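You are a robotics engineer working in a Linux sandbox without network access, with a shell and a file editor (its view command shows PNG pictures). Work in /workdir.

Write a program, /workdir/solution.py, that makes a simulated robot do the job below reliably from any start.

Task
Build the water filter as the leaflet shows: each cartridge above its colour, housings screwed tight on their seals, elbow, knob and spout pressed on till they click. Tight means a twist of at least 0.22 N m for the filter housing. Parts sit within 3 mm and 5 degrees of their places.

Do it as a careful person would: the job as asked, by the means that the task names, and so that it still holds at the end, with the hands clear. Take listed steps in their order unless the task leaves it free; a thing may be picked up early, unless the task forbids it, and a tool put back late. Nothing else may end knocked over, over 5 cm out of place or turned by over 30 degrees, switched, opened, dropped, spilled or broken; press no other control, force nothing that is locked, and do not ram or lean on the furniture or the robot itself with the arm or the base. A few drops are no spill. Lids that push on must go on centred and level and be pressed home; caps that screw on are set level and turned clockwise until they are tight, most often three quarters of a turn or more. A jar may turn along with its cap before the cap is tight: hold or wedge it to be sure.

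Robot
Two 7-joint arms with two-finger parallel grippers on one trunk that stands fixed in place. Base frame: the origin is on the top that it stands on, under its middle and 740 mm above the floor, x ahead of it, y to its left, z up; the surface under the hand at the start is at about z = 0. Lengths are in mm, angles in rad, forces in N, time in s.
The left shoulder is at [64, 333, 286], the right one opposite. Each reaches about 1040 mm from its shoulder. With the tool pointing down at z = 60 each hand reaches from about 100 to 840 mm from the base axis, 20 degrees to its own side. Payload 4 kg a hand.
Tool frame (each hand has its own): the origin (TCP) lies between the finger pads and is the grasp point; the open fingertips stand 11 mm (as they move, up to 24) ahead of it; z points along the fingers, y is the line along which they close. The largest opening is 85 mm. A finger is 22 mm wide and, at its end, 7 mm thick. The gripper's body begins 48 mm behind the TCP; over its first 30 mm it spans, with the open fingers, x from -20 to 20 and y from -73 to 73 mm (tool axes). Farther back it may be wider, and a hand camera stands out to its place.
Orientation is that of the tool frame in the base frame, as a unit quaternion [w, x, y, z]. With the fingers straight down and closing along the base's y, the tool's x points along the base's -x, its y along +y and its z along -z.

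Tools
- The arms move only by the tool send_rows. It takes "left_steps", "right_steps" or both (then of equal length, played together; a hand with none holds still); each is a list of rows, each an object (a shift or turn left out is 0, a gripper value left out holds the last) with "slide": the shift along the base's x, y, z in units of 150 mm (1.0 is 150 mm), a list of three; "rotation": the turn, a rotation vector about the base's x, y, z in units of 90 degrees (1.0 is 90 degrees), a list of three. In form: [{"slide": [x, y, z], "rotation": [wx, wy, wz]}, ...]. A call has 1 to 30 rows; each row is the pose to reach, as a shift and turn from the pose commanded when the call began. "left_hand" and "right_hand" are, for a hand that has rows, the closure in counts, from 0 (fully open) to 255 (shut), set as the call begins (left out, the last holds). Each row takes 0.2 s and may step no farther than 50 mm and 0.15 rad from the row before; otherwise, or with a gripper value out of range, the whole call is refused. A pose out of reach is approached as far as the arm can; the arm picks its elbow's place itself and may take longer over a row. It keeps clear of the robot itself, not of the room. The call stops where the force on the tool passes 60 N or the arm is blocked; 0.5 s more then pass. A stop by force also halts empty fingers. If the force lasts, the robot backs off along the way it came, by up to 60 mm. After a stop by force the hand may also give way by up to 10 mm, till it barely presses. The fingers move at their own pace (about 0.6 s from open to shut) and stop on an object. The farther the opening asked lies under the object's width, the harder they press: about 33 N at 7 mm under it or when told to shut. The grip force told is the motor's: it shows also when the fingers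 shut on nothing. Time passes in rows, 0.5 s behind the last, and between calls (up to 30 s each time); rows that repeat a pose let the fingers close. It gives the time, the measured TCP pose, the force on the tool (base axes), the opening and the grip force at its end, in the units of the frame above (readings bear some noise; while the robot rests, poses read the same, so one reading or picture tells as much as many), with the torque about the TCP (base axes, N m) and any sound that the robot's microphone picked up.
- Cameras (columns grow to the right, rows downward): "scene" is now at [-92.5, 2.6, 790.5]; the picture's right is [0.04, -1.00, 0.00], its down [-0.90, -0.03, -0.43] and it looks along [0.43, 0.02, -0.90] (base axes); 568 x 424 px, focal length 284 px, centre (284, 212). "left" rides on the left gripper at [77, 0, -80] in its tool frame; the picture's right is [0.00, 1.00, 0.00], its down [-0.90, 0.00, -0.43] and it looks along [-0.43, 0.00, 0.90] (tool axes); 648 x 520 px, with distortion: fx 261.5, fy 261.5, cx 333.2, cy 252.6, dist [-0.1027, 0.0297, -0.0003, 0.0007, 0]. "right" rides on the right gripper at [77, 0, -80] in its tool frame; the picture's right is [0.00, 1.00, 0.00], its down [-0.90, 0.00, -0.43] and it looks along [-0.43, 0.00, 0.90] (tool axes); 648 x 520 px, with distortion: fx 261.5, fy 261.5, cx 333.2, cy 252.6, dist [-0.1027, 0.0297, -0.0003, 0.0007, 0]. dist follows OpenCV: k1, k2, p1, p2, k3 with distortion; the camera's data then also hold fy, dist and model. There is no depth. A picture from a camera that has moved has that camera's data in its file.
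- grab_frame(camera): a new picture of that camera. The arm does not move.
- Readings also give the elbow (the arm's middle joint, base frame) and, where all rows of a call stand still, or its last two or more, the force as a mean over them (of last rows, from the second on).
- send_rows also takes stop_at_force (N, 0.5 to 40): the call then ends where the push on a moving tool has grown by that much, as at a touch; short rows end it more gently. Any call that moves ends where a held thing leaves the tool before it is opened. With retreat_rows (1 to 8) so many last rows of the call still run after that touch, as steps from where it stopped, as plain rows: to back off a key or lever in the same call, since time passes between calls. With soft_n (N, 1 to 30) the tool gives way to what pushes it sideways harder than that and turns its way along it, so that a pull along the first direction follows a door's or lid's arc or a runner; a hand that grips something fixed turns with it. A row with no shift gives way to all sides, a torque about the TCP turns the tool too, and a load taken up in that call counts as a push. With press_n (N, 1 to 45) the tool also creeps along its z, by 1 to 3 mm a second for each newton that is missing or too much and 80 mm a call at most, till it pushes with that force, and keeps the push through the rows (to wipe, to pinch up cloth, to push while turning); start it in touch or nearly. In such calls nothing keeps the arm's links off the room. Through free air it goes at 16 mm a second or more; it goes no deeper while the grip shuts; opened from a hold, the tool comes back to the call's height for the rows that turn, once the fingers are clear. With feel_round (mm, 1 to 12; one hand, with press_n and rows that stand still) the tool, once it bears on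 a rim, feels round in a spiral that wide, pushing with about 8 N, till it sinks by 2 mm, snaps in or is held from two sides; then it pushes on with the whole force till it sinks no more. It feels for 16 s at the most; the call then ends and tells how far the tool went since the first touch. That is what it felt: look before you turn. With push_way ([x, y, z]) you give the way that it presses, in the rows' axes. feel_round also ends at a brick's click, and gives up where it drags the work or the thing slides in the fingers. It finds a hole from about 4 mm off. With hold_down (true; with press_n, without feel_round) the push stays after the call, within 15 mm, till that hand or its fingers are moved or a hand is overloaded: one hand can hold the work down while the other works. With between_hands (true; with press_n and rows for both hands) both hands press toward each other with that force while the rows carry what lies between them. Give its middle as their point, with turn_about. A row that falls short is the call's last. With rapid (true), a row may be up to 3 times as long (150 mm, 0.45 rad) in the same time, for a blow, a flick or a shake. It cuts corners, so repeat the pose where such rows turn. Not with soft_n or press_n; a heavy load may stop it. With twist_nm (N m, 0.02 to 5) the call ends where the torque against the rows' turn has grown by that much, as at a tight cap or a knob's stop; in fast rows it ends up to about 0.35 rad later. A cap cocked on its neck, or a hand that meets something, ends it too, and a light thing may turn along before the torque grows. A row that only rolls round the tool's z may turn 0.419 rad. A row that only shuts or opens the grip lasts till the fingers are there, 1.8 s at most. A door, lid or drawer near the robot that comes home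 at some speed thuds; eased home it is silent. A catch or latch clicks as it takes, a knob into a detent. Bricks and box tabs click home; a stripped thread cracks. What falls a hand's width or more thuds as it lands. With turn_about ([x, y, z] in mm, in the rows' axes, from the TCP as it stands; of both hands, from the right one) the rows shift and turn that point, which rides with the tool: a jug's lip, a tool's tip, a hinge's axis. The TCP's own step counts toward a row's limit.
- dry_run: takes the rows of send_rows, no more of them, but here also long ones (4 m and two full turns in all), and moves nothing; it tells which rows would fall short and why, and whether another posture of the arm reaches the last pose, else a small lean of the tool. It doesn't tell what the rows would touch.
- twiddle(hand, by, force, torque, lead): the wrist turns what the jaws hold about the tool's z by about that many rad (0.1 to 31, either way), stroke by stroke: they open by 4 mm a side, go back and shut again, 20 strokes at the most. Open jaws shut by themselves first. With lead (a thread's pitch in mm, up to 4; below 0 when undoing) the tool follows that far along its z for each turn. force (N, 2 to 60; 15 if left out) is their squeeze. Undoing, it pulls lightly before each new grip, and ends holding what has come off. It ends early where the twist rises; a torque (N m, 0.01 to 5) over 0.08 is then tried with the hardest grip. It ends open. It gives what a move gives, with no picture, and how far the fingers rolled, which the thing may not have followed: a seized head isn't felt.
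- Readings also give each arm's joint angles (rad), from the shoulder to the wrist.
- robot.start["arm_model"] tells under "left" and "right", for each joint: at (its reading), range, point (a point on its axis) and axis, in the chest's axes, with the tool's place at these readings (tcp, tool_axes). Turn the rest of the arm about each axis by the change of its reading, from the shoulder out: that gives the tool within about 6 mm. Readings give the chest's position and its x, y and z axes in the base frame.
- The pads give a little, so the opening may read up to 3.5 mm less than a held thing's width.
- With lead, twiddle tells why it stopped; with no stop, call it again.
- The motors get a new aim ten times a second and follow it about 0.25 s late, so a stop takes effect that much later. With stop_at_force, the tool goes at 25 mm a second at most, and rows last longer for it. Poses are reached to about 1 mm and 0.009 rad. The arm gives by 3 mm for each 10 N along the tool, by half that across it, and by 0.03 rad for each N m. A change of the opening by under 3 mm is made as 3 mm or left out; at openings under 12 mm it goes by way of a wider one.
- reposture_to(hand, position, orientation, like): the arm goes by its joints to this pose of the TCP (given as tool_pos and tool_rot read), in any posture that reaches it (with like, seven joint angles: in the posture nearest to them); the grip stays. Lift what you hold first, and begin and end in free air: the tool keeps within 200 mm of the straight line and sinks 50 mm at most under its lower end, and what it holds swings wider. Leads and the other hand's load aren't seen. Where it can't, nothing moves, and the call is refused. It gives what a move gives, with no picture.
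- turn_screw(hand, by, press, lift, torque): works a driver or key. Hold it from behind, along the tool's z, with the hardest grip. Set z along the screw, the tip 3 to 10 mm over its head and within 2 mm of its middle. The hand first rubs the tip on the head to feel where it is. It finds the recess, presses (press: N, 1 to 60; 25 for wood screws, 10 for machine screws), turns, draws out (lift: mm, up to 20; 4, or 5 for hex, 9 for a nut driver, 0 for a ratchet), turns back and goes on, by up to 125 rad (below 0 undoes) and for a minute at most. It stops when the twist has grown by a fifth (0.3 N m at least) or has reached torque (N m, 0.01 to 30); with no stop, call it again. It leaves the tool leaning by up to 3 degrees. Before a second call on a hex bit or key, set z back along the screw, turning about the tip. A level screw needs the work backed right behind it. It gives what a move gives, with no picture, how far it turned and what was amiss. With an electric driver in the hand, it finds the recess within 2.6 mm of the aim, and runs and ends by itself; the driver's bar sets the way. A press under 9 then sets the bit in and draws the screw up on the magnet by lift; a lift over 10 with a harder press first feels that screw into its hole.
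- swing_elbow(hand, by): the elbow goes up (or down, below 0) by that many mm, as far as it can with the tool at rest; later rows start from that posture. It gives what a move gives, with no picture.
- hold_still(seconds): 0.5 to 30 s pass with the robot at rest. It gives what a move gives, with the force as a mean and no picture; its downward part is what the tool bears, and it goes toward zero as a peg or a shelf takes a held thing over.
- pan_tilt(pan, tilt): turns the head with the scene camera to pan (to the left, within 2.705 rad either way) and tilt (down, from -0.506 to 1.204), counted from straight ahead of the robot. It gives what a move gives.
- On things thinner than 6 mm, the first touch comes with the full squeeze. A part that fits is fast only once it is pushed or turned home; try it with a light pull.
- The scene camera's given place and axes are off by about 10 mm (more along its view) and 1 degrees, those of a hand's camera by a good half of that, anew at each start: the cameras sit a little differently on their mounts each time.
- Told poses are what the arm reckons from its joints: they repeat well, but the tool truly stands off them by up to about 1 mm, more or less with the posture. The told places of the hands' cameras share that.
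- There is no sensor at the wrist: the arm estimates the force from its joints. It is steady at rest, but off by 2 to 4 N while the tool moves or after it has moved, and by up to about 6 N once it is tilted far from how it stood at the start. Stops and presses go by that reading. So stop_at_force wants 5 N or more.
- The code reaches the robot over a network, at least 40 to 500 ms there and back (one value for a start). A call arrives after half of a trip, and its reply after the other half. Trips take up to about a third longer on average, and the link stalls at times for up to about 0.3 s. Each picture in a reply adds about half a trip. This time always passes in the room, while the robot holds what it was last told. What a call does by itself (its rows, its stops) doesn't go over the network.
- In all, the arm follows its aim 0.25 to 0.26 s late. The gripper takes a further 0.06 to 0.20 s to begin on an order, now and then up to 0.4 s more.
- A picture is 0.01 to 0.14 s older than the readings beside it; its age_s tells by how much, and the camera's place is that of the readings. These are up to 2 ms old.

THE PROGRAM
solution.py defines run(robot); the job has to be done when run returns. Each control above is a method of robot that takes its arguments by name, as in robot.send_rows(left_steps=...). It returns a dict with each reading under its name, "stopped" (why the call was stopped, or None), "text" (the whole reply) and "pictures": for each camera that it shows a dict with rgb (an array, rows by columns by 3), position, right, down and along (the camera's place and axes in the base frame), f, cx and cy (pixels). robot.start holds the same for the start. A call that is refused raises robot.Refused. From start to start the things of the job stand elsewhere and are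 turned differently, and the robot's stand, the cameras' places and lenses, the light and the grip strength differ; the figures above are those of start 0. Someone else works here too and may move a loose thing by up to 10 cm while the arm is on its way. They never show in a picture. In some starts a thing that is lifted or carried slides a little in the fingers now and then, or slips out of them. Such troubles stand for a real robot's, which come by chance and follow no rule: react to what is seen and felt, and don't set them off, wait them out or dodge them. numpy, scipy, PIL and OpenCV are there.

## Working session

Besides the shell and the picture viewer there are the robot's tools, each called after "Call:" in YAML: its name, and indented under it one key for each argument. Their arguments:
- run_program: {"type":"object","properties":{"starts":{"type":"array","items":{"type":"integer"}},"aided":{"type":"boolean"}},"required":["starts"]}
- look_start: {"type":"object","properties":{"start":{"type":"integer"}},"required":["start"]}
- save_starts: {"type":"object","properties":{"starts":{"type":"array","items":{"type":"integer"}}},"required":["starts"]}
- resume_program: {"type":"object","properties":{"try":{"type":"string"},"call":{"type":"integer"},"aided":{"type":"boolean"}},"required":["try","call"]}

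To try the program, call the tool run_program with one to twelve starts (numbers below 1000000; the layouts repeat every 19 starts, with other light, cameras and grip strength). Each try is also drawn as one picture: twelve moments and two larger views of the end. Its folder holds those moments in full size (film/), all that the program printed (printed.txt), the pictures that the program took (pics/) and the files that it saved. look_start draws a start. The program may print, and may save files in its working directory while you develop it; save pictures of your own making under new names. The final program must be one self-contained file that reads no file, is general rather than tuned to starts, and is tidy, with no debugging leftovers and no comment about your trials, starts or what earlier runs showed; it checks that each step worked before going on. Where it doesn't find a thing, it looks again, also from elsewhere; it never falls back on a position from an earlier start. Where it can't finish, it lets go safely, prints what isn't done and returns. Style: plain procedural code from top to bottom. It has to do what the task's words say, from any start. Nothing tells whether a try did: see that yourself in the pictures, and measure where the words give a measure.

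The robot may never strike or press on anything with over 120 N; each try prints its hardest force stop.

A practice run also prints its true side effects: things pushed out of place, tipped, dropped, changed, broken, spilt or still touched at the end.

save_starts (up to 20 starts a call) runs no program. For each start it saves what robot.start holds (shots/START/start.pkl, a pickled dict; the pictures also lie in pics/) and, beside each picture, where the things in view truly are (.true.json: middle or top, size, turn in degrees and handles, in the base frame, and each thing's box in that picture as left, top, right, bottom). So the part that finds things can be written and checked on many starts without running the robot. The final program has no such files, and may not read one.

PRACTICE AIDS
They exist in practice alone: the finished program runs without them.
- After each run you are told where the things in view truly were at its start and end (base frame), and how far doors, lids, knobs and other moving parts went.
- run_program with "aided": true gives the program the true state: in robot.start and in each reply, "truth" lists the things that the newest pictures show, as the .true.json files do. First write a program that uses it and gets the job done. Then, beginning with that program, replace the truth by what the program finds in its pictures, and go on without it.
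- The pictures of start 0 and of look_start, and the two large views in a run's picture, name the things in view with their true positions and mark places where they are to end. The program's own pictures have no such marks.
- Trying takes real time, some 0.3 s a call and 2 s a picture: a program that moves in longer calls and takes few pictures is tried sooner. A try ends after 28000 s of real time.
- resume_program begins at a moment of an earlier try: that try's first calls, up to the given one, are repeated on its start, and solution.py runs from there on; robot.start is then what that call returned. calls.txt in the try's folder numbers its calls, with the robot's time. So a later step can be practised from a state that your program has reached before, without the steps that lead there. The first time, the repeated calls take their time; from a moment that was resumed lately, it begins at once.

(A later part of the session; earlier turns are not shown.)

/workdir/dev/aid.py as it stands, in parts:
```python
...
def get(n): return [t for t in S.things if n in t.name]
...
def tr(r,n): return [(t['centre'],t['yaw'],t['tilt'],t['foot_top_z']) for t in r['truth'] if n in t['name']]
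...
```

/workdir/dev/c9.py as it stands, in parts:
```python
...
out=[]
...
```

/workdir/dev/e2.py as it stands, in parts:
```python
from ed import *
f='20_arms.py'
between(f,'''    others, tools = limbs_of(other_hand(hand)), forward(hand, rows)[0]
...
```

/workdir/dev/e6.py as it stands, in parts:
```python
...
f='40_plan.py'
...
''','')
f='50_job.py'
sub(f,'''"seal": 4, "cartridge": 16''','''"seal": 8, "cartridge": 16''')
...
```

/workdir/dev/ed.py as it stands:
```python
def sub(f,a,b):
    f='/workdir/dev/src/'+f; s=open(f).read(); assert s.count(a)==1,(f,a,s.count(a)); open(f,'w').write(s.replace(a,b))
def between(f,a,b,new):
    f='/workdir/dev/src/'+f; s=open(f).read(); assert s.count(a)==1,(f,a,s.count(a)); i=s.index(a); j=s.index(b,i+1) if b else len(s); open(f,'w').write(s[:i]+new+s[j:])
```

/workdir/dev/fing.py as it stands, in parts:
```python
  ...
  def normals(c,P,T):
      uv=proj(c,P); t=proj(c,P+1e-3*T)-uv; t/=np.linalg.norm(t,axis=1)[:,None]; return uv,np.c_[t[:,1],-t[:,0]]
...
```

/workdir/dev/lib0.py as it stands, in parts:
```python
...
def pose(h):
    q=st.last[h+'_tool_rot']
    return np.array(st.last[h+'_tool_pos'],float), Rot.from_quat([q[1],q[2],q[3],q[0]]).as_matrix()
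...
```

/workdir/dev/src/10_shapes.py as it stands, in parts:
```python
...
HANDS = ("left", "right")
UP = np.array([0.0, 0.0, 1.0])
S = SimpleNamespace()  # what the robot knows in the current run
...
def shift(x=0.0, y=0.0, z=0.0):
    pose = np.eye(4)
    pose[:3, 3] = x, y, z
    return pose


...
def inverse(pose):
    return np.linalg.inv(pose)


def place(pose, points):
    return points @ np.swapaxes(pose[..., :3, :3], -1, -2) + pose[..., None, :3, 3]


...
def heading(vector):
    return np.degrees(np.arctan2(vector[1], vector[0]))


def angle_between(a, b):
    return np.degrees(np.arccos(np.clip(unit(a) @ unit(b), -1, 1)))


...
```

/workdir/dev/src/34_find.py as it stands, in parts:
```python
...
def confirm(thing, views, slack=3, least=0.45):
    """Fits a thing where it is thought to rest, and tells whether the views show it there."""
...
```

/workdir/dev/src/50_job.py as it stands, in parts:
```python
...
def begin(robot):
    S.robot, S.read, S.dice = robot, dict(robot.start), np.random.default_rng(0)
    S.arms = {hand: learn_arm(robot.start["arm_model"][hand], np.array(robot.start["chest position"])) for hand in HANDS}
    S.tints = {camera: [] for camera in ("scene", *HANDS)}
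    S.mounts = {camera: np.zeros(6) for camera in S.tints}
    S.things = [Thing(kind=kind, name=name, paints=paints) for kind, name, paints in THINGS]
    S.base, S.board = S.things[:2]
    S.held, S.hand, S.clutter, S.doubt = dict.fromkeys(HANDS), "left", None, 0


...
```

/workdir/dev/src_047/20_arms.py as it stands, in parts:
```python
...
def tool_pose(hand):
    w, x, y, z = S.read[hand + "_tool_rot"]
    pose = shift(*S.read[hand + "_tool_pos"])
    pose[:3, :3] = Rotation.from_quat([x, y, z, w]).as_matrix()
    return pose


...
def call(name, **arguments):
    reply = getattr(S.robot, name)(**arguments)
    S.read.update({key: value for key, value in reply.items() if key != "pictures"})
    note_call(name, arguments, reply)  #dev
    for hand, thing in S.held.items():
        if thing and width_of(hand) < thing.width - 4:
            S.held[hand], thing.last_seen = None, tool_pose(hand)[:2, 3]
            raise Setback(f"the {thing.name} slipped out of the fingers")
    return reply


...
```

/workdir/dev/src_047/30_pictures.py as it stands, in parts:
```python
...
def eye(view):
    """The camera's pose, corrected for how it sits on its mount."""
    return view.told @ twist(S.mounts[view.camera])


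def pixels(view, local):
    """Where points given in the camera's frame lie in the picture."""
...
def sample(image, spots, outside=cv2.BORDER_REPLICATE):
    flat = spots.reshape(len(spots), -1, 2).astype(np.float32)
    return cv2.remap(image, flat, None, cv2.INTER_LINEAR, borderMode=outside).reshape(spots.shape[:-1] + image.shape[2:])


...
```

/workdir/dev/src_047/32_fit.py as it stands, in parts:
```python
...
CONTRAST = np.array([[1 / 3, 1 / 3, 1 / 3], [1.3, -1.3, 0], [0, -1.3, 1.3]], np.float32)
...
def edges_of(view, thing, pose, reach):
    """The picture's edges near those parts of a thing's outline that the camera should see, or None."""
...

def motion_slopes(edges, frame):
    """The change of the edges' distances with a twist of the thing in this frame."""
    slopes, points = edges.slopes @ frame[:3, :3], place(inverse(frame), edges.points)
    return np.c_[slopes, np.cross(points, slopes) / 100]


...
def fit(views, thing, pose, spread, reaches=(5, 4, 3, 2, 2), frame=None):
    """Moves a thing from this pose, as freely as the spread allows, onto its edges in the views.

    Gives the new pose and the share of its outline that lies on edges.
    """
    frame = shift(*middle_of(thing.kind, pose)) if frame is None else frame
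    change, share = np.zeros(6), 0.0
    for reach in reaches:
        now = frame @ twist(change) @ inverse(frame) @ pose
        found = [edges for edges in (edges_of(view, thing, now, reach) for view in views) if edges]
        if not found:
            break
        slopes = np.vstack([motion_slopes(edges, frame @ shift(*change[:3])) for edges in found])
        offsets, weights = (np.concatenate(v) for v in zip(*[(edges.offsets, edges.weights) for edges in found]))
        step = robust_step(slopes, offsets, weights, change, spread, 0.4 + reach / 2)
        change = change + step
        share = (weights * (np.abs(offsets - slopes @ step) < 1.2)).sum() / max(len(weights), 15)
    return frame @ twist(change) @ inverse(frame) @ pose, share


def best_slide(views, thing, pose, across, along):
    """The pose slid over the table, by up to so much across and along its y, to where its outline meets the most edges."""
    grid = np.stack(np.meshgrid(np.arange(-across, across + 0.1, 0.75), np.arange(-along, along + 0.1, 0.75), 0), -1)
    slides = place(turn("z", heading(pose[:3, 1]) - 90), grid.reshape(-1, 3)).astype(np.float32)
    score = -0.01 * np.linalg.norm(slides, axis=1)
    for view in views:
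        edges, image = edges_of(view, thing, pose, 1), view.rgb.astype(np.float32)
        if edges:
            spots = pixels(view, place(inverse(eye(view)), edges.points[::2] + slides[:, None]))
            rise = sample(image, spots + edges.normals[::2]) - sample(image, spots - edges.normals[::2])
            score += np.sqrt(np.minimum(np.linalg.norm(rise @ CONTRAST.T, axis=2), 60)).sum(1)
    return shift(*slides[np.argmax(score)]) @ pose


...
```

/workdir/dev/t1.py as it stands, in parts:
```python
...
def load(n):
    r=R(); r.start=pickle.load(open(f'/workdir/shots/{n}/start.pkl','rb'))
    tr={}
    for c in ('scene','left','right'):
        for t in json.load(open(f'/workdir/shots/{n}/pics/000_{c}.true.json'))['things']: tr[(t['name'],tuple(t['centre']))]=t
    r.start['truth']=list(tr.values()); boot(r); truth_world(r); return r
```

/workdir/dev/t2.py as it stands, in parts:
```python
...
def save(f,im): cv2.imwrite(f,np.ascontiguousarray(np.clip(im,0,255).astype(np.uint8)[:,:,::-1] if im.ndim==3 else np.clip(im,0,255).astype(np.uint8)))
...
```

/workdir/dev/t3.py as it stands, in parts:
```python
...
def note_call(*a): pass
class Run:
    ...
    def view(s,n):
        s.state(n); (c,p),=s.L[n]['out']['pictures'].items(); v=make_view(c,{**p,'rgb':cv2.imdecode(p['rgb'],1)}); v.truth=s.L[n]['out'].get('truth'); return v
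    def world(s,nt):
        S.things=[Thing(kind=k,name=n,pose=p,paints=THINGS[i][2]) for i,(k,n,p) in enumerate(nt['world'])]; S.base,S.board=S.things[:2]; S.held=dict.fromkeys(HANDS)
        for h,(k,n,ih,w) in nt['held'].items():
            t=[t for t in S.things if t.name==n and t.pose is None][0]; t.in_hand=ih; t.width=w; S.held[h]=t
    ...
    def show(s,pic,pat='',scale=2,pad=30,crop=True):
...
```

View /tmp/a.png

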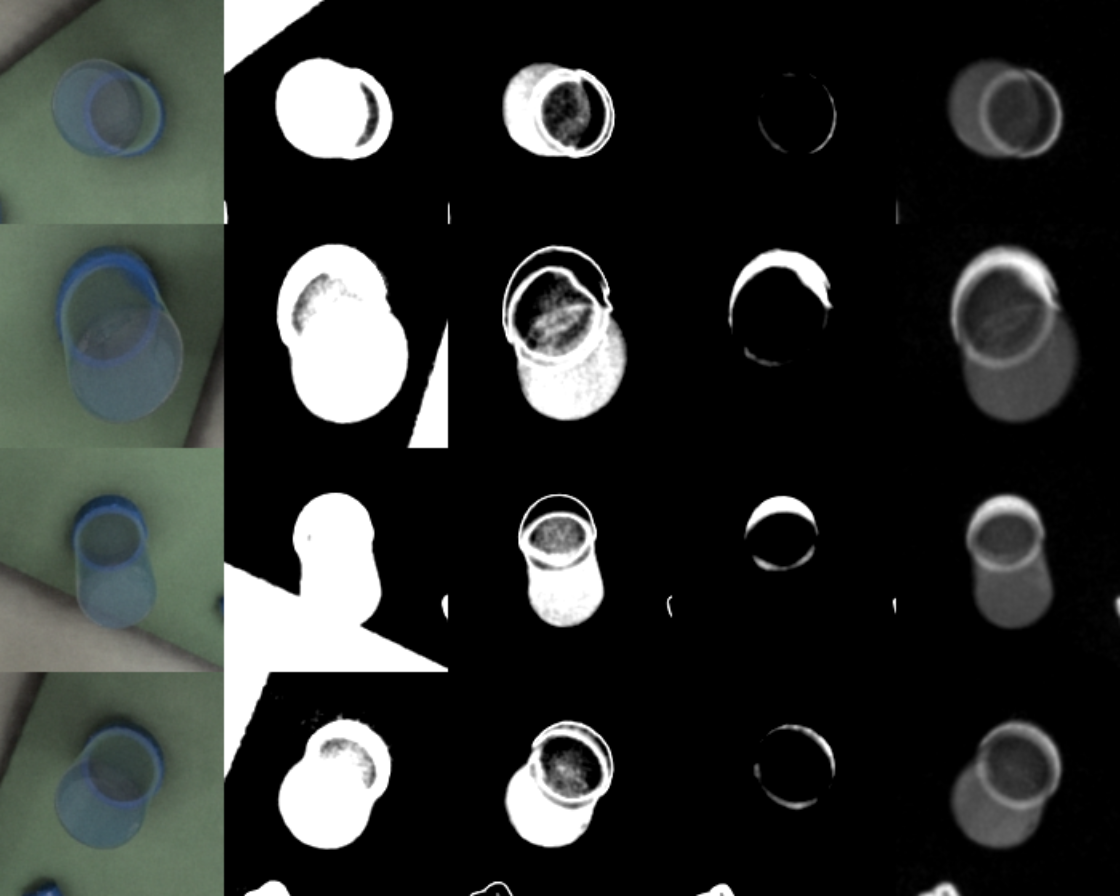

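```bash
cd /workdir/dev; cat > c10.py <<'E'
exec(open('/workdir/dev/t3.py').read())
MID={'elbow':(8.75,0,21),'spout':(22.5,0,65),'housing':(0,0,46),'cartridge':(0,0,40),'knob':(0,0,11.5)}
C=pickle.load(open('/tmp/h1.pkl','rb'))+pickle.load(open('/tmp/h2.pkl','rb'))
print(len(C),sum(len(c['obs']) for c in C))
def err(c,o,pose):
    m=(pose@shift(*MID[c['kind']]))[:3,3]-o['true']['centre']
    return np.hypot(m[0],m[1]),abs(m[2]),abs(angle_between(pose[:3,2],UP)-o['true']['tilt'])
def pol(c,o,marg,ps,pr,minshare=.35):
    L=c['looks'][0]
    sc=[(s-ps*np.linalg.norm(d)-pr*abs(r[1]),f,s) for f,s,d,r in o['F']]
    b=max(sc,key=lambda t:t[0])
    return o['tool']@(b[1]@inverse(L)@c['ih'] if b[0]>o['un']+marg and b[2]>minshare else c['ih'])
pols={'none':lambda c,o:o['tool']@c['ih'],'old':lambda c,o:o['old']}
for a in [(.15,0,0),(.1,.005,.01),(.05,.01,.02),(.1,.01,.02),(.0,.01,.03),(.05,.005,.03)]: pols[str(a)]=lambda c,o,a=a:pol(c,o,*a)
pols['abs']=lambda c,o:o['tool']@max(o['F'],key=lambda f:f[1]-.005*np.linalg.norm(f[2])-.02*abs(f[3][1]))[0]
for kind in MID:
    print(kind)
    for name,p in pols.items():
        E=np.array([err(c,o,p(c,o)) for c in C if c['kind']==kind for o in c['obs'][1:] if o['true']['tilt']<30])
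        print(f'  {name:22s} n {len(E)} xy p50/p90/max',np.percentile(E[:,0],[50,90,100]).round(1),' z',np.percentile(E[:,1],[50,90,100]).round(1),' tilt',np.percentile(E[:,2],[50,90,100]).round(1),' bad',(E[:,0]>2.5).sum(),(E[:,1]>3).sum(),(E[:,2]>3).sum())
E
python c10.py
```

```text
265 833
elbow
  none                   n 62 xy p50/p90/max [1.3 3.3 4.7]  z [0.9 1.7 2.5]  tilt [0.7 1.6 2.8]  bad 11 0 0
  old                    n 62 xy p50/p90/max [1.2 3.  4.7]  z [0.9 2.  2.9]  tilt [0.7 1.6 4.7]  bad 8 0 1
  (0.15, 0, 0)           n 62 xy p50/p90/max [1.2 2.8 4.5]  z [1.2 2.4 4.6]  tilt [0.8 1.8 9.9]  bad 9 2 2
  (0.1, 0.005, 0.01)     n 62 xy p50/p90/max [1.2 2.7 4.5]  z [1.1 2.3 4.6]  tilt [0.7 1.8 6.9]  bad 8 2 1
  (0.05, 0.01, 0.02)     n 62 xy p50/p90/max [1.2 2.7 4.9]  z [1.2 2.4 4.7]  tilt [0.7 1.8 2.7]  bad 8 2 0
  (0.1, 0.01, 0.02)      n 62 xy p50/p90/max [1.2 2.7 4.9]  z [1.1 2.3 4. ]  tilt [0.7 1.6 2.7]  bad 8 1 0
  (0.0, 0.01, 0.03)      n 62 xy p50/p90/max [1.2 2.7 4.9]  z [1.3 2.4 4.7]  tilt [0.7 1.7 2.7]  bad 8 2 0
  (0.05, 0.005, 0.03)    n 62 xy p50/p90/max [1.2 3.  4.9]  z [1.2 2.5 4.7]  tilt [0.7 1.6 2.7]  bad 9 3 0
  abs                    n 62 xy p50/p90/max [1.9 3.2 7.8]  z [1.9 3.9 6.1]  tilt [0.8 1.8 2.7]  bad 13 19 0
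spout
  none                   n 36 xy p50/p90/max [1.5 2.7 6.1]  z [1.  2.9 3.6]  tilt [0.9 1.9 3.4]  bad 6 4 1
  old                    n 36 xy p50/p90/max [1.7 4.5 7.7]  z [1.3 4.  8.2]  tilt [0.9 2.8 3.9]  bad 11 7 2
  (0.15, 0, 0)           n 36 xy p50/p90/max [1.5 2.9 6. ]  z [0.6 2.1 2.7]  tilt [0.9 2.6 9.1]  bad 9 0 3
  (0.1, 0.005, 0.01)     n 36 xy p50/p90/max [1.4 2.9 5.5]  z [0.6 2.  2.7]  tilt [0.9 1.6 4.4]  bad 7 0 2
  (0.05, 0.01, 0.02)     n 36 xy p50/p90/max [1.5 2.8 5.5]  z [0.7 2.  2.7]  tilt [0.9 1.6 3.3]  bad 6 0 1
  (0.1, 0.01, 0.02)      n 36 xy p50/p90/max [1.4 2.8 5.5]  z [0.7 2.  2.7]  tilt [0.9 1.6 3.3]  bad 7 0 1
  (0.0, 0.01, 0.03)      n 36 xy p50/p90/max [1.6 2.9 5.5]  z [0.8 2.  2.7]  tilt [0.9 1.6 3.3]  bad 7 0 1
  (0.05, 0.005, 0.03)    n 36 xy p50/p90/max [1.4 2.9 6.5]  z [0.8 2.  2.7]  tilt [0.9 1.6 3.3]  bad 7 0 1
  abs                    n 36 xy p50/p90/max [1.9 3.3 5.7]  z [0.8 1.5 3.1]  tilt [0.7 1.4 3.3]  bad 11 1 1
housing
  none                   n 244 xy p50/p90/max [1.  2.8 5.5]  z [0.7 5.4 8. ]  tilt [0.3 2.3 4.2]  bad 35 45 12
  old                    n 244 xy p50/p90/max [0.9 2.6 5.3]  z [0.7 3.6 6.2]  tilt [0.4 1.9 7.8]  bad 26 42 11
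  (0.15, 0, 0)           n 244 xy p50/p90/max [1.1 3.  4.2]  z [0.8 3.6 4.6]  tilt [0.4 2.2 7.3]  bad 41 44 9
  (0.1, 0.005, 0.01)     n 244 xy p50/p90/max [1.1 3.2 4.1]  z [0.9 3.8 4.9]  tilt [0.4 2.4 4. ]  bad 49 44 12
  (0.05, 0.01, 0.02)     n 244 xy p50/p90/max [1.1 3.2 4.6]  z [0.9 3.8 4.9]  tilt [0.5 2.3 4. ]  bad 50 44 12
  (0.1, 0.01, 0.02)      n 244 xy p50/p90/max [1.1 3.2 4.2]  z [0.9 3.8 4.9]  tilt [0.4 2.2 4. ]  bad 50 44 12
  (0.0, 0.01, 0.03)      n 244 xy p50/p90/max [1.2 3.2 4.5]  z [1.  3.8 4.9]  tilt [0.5 2.3 4. ]  bad 49 45 12
  (0.05, 0.005, 0.03)    n 244 xy p50/p90/max [1.1 3.3 4.6]  z [1.  3.8 4.9]  tilt [0.5 2.2 4. ]  bad 49 46 12
  abs                    n 244 xy p50/p90/max [1.4 2.6 4.2]  z [1.8 2.8 4.7]  tilt [0.5 2.2 4. ]  bad 27 18 12
cartridge
  none                   n 108 xy p50/p90/max [0.9 1.8 4.3]  z [0.3 1.7 8.8]  tilt [0.2 0.7 1.9]  bad 6 6 0
  old                    n 108 xy p50/p90/max [0.8 2.1 6.5]  z [0.3 1.9 5.7]  tilt [0.3 0.9 6.6]  bad 8 4 5
  (0.15, 0, 0)           n 108 xy p50/p90/max [0.9 2.3 7.3]  z [0.4 1.8 3.1]  tilt [ 0.3  1.7 11.1]  bad 9 2 10
  (0.1, 0.005, 0.01)     n 108 xy p50/p90/max [0.9 2.1 4.3]  z [0.4 1.8 3.1]  tilt [0.3 1.5 6.8]  bad 8 1 7
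  (0.05, 0.01, 0.02)     n 108 xy p50/p90/max [0.9 2.5 4.3]  z [0.4 2.  7. ]  tilt [0.3 1.5 6.8]  bad 10 2 6
  (0.1, 0.01, 0.02)      n 108 xy p50/p90/max [0.9 2.1 4.3]  z [0.3 1.3 7. ]  tilt [0.2 0.8 6.2]  bad 8 1 2
  (0.0, 0.01, 0.03)      n 108 xy p50/p90/max [0.9 2.4 4.3]  z [0.6 2.  7. ]  tilt [0.3 1.4 6.4]  bad 10 1 4
  (0.05, 0.005, 0.03)    n 108 xy p50/p90/max [0.9 2.2 4.3]  z [0.3 1.7 3. ]  tilt [0.3 0.9 6.2]  bad 9 0 2
  abs                    n 108 xy p50/p90/max [1.5 3.5 4.8]  z [2.1 3.6 4.8]  tilt [0.4 2.  6.8]  bad 29 22 8
knob
  none                   n 36 xy p50/p90/max [1.2 2.9 4.7]  z [0.6 1.7 2.5]  tilt [0.3 0.8 2.1]  bad 5 0 0
  old                    n 36 xy p50/p90/max [1.2 2.9 4.7]  z [0.6 1.1 2.5]  tilt [0.3 0.8 1.7]  bad 5 0 0
  (0.15, 0, 0)           n 36 xy p50/p90/max [1.2 2.9 4.7]  z [0.6 1.1 6.6]  tilt [0.3 0.8 2.1]  bad 5 1 0
  (0.1, 0.005, 0.01)     n 36 xy p50/p90/max [1.2 2.9 4.7]  z [0.6 1.1 6.6]  tilt [0.3 0.8 2.1]  bad 5 1 0
  (0.05, 0.01, 0.02)     n 36 xy p50/p90/max [1.2 2.9 4.7]  z [0.6 1.1 6.6]  tilt [0.3 0.8 2.1]  bad 5 1 0
  (0.1, 0.01, 0.02)      n 36 xy p50/p90/max [1.2 2.9 4.7]  z [0.6 1.1 6.6]  tilt [0.3 0.8 2.1]  bad 5 1 0
  (0.0, 0.01, 0.03)      n 36 xy p50/p90/max [1.1 2.6 4.7]  z [0.6 1.2 6.6]  tilt [0.3 0.8 2.1]  bad 4 1 0
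  (0.05, 0.005, 0.03)    n 36 xy p50/p90/max [1.2 2.9 4.7]  z [0.6 1.1 6.6]  tilt [0.3 0.8 2.1]  bad 5 1 0
  abs                    n 36 xy p50/p90/max [0.8 1.7 2.1]  z [0.6 1.4 6.4]  tilt [0.3 0.8 2. ]  bad 0 3 0
```

```bash
cd /workdir/dev; cat x3.py; cat ed.py; grep -h -o "\[[^]]*'\(snap\|pop\|thud\|click\)[^]]*\]\|[a-z, ]*\(snap\|pop\)[a-z, ]*" ../runs/04[89]_start*/dbg.txt | sort | uniq -c; python - <<'E'
import pickle,glob,collections
c=collections.Counter()
for f in glob.glob('/workdir/runs/04[89]_start1*/log.pkl'):
    for l in pickle.load(open(f,'rb')):
        if l['out'] and l['out'].get('heard'): c[repr(l['out']['heard'])]+=1
print(c)
E
awk '$1>=1786' ../runs/048_start1/dbg.txt | grep 'move\|SETBACK\|refound\|REFUSED\|seated' | cut -c1-150
```

```text
exec(open('/workdir/dev/resume.py').read())
FROM=('048_start16',1160)
def body():
    sp=S.things[-1]; hand='left'; tool=tool_pose(hand); q=joints_of(hand)
    def see(t):
        v=look(hand); note(t,sp,sp.pose,0)
    glide(hand,back(tool,-50),8); set_width(hand,0); see('gripped')
    t0=tool_pose(hand); c=shift(*sp.pose[:3,3])
    for a in (2,4,6,8):
        r=glide(hand,c@turn('z',a)@inverse(c)@t0,2); note(f"{r['left_torque']} {r['left_contact_force']}"); see(f'turned {a}')
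    for f in (16,22,28):
        if press(hand,f): break
    see('pressed'); set_width(hand,33); draw_back(hand); see('free')
    call('hold_still',seconds=10); see('later')
    top=sp.pose@shift(20,0,80)
    look_from([hand],[camera_over(top[:3,3],190,0,a) for a in range(0,360,30)],np.zeros(12)); note('top',sp,sp.pose,0)
    for side in (0,45,90,135,180):
        for lean,dist in ((60,190),(35,210)):
            if look_aslant(HANDS,shift(*top[:3,3])@turn('z',side),dist,(0,15,-15),(lean,lean-10)): note('side',sp,sp.pose,0)
def sub(f,a,b):
    f='/workdir/dev/src/'+f; s=open(f).read(); assert s.count(a)==1,(f,a,s.count(a)); open(f,'w').write(s.replace(a,b))
def between(f,a,b,new):
    f='/workdir/dev/src/'+f; s=open(f).read(); assert s.count(a)==1,(f,a,s.count(a)); i=s.index(a); j=s.index(b,i+1) if b else len(s); open(f,'w').write(s[:i]+new+s[j:])
      1  pop  
     30  snap  
Counter({"'snap'": 19, "'pop'": 1})
1786 p1786 2915.8 seated housing 0.88 at 263.6,11.4,87.0 tilt 0.2 yaw -89.7 | err 0.6,-0.6,2.0 true tilt 0 yaw 146.0
1786 p1786 2915.8 move housing left (1, 45, 180, 0) open 64.0 last False cost 10.3
1821 p1821 2968.5 SETBACK no clear way for the left arm
1845 p1845 3020.8 move housing right (0, 0, 0, 0) open 73.0 last True cost 1.9
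1903 p1903 3172.9 seated housing 0.90 at 263.2,-72.7,86.6 tilt 1.2 yaw 149.8 | err 0.2,0.3,1.6 true tilt 0 yaw -121.0
1903 p1903 3172.9 move knob left (0, 20, 0, 0) open 50.0 last True cost 2.9
1947 p1947 3236.2 seated knob 0.86 at 238.6,-130.9,50.2 tilt 0.3 yaw 90.0 | err -0.4,0.1,0.2 true tilt 0 yaw -62.0
1947 p1947 3236.2 SETBACK no grip found for the elbow
1948 p1947 3260.4 SETBACK no grip found for the elbow
1949 p1947 3282.7 move elbow right (3, 110, 0, 270) open 65.3 last False cost 28.6
1991 p1991 3355.2 move elbow left (2, 45, 0, 270) open 58.5 last False cost 17.3
2042 p2042 3436.4 move elbow left (0, 0, 0, 270) open 58.5 last True cost 4.4
2088 p2088 3498.8 seated elbow 0.91 at 253.6,155.2,58.4 tilt 0.3 yaw 179.5 | err -0.4,0.2,1.4 true tilt 0 yaw -92.0
2088 p2088 3498.8 move spout left (0, 105, 180, 255) open 31.0 last False cost 29.7
2126 p2126 3565.9 move spout right (0, 45, 0, 270) open 46.0 last False cost 16.1
2178 p2178 3661.8 move spout right (1, 50, 0, 300) open 46.0 last True cost 5.4
2204 p2204 3701.1 seated spout 0.63 at 264.1,-133.8,102.7 tilt 1.6 yaw 175.2 | err 0.1,-0.8,1.7 true tilt 0 yaw -91.0
```

```bash
cd /workdir/dev; rm -rf src_048; cp -r src src_048; cat > /tmp/e.py <<'E'
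from ed import *
# --- sounds
sub('20_arms.py','''    note_call(name, arguments, reply)  #dev
''','''    note_call(name, arguments, reply)  #dev
    heard = str(reply.get("heard"))
    if "snap" in heard or "pop" in heard:  # a part has gone home, or has come out again
        S.clicked = heard.rfind("snap") > heard.rfind("pop")
''')
sub('50_job.py','S.held, S.hand, S.clutter, S.doubt = dict.fromkeys(HANDS), "left", None, 0','S.held, S.hand, S.clutter, S.doubt, S.clicked = dict.fromkeys(HANDS), "left", None, 0, False')
# --- riders
sub('32_fit.py','''def motion_slopes(''','''def all_edges(views, thing, pose, reach):
    """Pairs of a view and a thing's edges in it. The housings on the base count as part of it."""
    parts = [(thing, pose)] + [(part, pose @ part.seat) for part in S.things
                               if thing is S.base and part.kind == "housing" and part.seat is not None]
    pairs = [(view, edges_of(view, part, at, reach)) for view in views for part, at in parts]
    return [(view, edges) for view, edges in pairs if edges]


def motion_slopes(''')
sub('32_fit.py','found = [edges for edges in (edges_of(view, thing, now, reach) for view in views) if edges]','found = [edges for _, edges in all_edges(views, thing, now, reach)]')
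between('32_fit.py','''    for view in views:
        edges, image = edges_of(view, thing, pose, 1)''','    return shift(*slides','''    for view, edges in all_edges(views, thing, pose, 1):
        spots, image = pixels(view, place(inverse(eye(view)), edges.points[::2] + slides[:, None])), view.rgb.astype(np.float32)
        rise = sample(image, spots + edges.normals[::2]) - sample(image, spots - edges.normals[::2])
        score += np.sqrt(np.minimum(np.linalg.norm(rise @ CONTRAST.T, axis=2), 60)).sum(1)
''')
E
PYTHONPATH=. python /tmp/e.py; cat t1.py | head -30; cat a2.py
cat > c11.py <<'E'
# base confirm with and without riders, on logged views
exec(open('/workdir/dev/t3.py').read())
rows=[]
for name in sys.argv[1:]:
  R_=Run(name); prev=None
  for nt in R_.notes:
    if nt['kind']=='base' and nt['text']=='confirm':
        R_.world(nt); v=R_.view(nt['pic']); tr=[t for t in v.truth or [] if t['name']=='filter base']
        H=[t for t in S.things if t.kind=='housing' and t.pose is not None and t.pose[2,3]>30 and t.pose[2,2]>.99]
        if not tr or not H: continue
        v.held=[(t,tool_pose(h)@t.in_hand) for h,t in S.held.items() if t]
        B=S.base.pose.copy(); out=[]; W=[t.pose for t in S.things]
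        for use in (0,1):
            for t,p in zip(S.things,W): t.pose=p
            for t in H: t.seat=inverse(B)@t.pose if use else None
            ok=confirm(S.base,[v],.7 if any(S.held.values()) else 1.5,.3); d=S.base.pose[:2,3]-tr[0]['centre'][:2]; out+= [*d,heading(S.base.pose[:3,0])-90-tr[0]['yaw'],ok]
        rows.append([*out,len(H)])
        if max(np.abs(out[:2]).max(),np.abs(out[4:6]).max())>2.2: print(name,nt['n'],np.round(out,1),(B[:2,3]-tr[0]['centre'][:2]).round(1))
A=np.array(rows); print(len(A))
for k in (0,4): print(np.percentile(np.hypot(A[:,k],A[:,k+1]),[50,90,99,100]).round(1),A[:,k:k+3].std(0).round(2),A[:,k+3].mean())
E
./mk.sh; time python c11.py 048_start{0,2,3,9,10,11,13,14,16}
```

```text
import glob,pickle,time,json,sys
src=''.join(open(f).read() for f in sorted(glob.glob('/workdir/dev/src/*.py')))+open('/workdir/dev/aid.py').read()
exec(src)
class R: pass
def load(n):
    r=R(); r.start=pickle.load(open(f'/workdir/shots/{n}/start.pkl','rb'))
    tr={}
    for c in ('scene','left','right'):
        for t in json.load(open(f'/workdir/shots/{n}/pics/000_{c}.true.json'))['things']: tr[(t['name'],tuple(t['centre']))]=t
    r.start['truth']=list(tr.values()); boot(r); truth_world(r); return r
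# replay the survey's thinking on logged views
exec(open('t3.py').read())
def resurvey(name):
    global scan_table
    r=Run(name); begin(S.robot); S.base_place=r_bp=pickle.load(open(r.dir+'/notes.pkl','rb'))['base_place']; S.furniture=[None]
    V=[r.view(i) for i in r.pics]; V=[v for v in V if v.camera!='scene'][:12]
    truth=[t for v in V for t in v.truth]
    scan_table=lambda off=0: V if off==0 else []
    t0=time.process_time(); survey(); out=[]
    TN={'housing':'filter housing','seal':'housing seal','white cartridge':'sediment cartridge','black cartridge':'carbon cartridge','orange cartridge':'mineral cartridge','knob':'valve knob','elbow':'inlet elbow','spout':'swivel spout'}
    for t in S.things:
        if t.pose is None: out.append(t.name+' MISSING'); continue
        m=(t.pose@shift(*{'elbow':(8.75,0,21),'spout':(22.5,0,65),'base':(0,0,25),'board':(0,0,12),'housing':(0,0,46),'cartridge':(0,0,40),'knob':(0,0,11.5),'seal':(0,0,2.5)}[t.kind]))[:3,3]
        d=min((m-u['centre'] for u in truth if u['name']==TN.get(t.name,t.name)),key=np.linalg.norm)
        if np.linalg.norm(d)>1.8 or t.kind=='base': out.append(f'{t.name} {d.round(1)}')
    print(name,round(time.process_time()-t0),out,flush=True)
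    pickle.dump(dict(world=[(t.kind,t.name,t.pose) for t in S.things],heights=S.dev_heights,wall=S.wall,base_place=S.base_place,read=S.read,start=S.robot.start),open(f'worlds/{int(name.split("start")[1])%19}.pkl','wb'))
if __name__=='__main__':
    for n in sys.argv[1:]: resurvey(n)
048_start0 469 [-3.3  0.4 -0.1  1.  -2.8 -1.6  0.4  1. ] [-2.8 -1.1]
048_start0 693 [ 0.8  3.1 -0.   1.   0.9 -0.1 -0.   1. ] [0.1 2. ]
048_start0 830 [-0.1  2.2  0.4  1.  -0.1  2.2  0.4  1. ] [0.5 1.4]
048_start10 887 [0.9 5.7 0.1 1.  0.9 5.7 0.1 1. ] [0.7 0.7]
048_start14 576 [-0.7 -7.9  0.8  1.  -0.9 -1.4  0.8  1. ] [-0.6 -2. ]
048_start14 585 [-0.6 -7.7  0.8  1.  -0.8 -1.6  0.8  1. ] [-0.7 -7.9]
048_start14 635 [-0.9 -2.3  1.   1.  -1.2 -1.9  0.6  1. ] [-0.6 -7.7]
141
[0.9 1.9 7.  7.9] [0.68 1.34 0.22] 0.9929078014184397
[0.8 1.5 2.8 5.8] [0.69 0.89 0.23] 0.9929078014184397
real	2m19.275s
user	2m15.577s
sys	0m3.693s
```

```bash
cd /workdir/dev; awk '$1>=860 && $1<=905' ../runs/048_start10/dbg.txt | cut -c1-170; cat > /tmp/v1.py <<'E'
exec(open('/workdir/dev/t3.py').read())
R_=Run('048_start10')
nt=[n for n in R_.notes if n['n']==887 and n['kind']=='base'][0]
save('/tmp/a.png',R_.show(nt['pic'],'base',2,crop=False))
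E
python /tmp/v1.py
```

```text
 860 p860 1661.6 confirm spout 0.75 at 306.3,-25.2,9.9 tilt 95.6 yaw -64.5 | err 0.3,-0.2,0.9 true tilt 94 yaw -143.0
 860 p860 1661.6 looks spout 0.00 at 304.8,-25.9,8.9 tilt 95.9 yaw -64.5 | err -1.2,-0.9,-0.1 true tilt 94 yaw -143.0
 862 p862 1664.5 held 0 prior spout 0.74 at 306.7,-25.2,60.4 tilt 95.5 yaw -64.5 | err -0.3,-0.2,0.4 true tilt 94 yaw -144.0
 877 p877 1692.0 held 1 prior spout 0.45 at 317.6,66.1,136.7 tilt 0.2 yaw -179.6 | err 1.6,-5.9,0.7 true tilt 3 yaw -95.0
 877 p877 1692.0 SLID spout 0.87 at 317.8,74.8,134.9 tilt 7.3 yaw -180.0 | err 1.8,2.8,-1.1 true tilt 3 yaw -95.0
 877 p877 1692.0 confirm filter base 0.70 at 315.7,211.4,25.1 tilt 0.0 yaw 0.2 | err 0.7,1.4,0.1 true tilt 0 yaw -90.0
 880 p880 1695.1 held 0 prior spout 0.84 at 317.4,66.2,123.5 tilt 0.1 yaw -179.6 | err 1.4,3.2,-1.5 true tilt 4 yaw -94.0
 880 p880 1695.1 confirm filter base 0.70 at 315.7,210.7,25.1 tilt 0.0 yaw 0.1 | err 0.7,0.7,0.1 true tilt 0 yaw -90.0
 884 p880 1703.6   send_rows left {'press_n': 16} p [339.5, 46.8, 72.8] F [-0.6, 1.0, 15.8] w 22.8 snap  
 887 p887 1707.5 confirm filter base 0.75 at 315.9,215.7,25.1 tilt 0.0 yaw 0.1 | err 0.9,5.7,0.1 true tilt 0 yaw -90.0
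 887 p887 1707.5 seated spout 0.67 at 317.6,69.2,102.1 tilt 1.2 yaw 177.6 | err 0.6,2.2,1.1 true tilt 0 yaw -94.0
```

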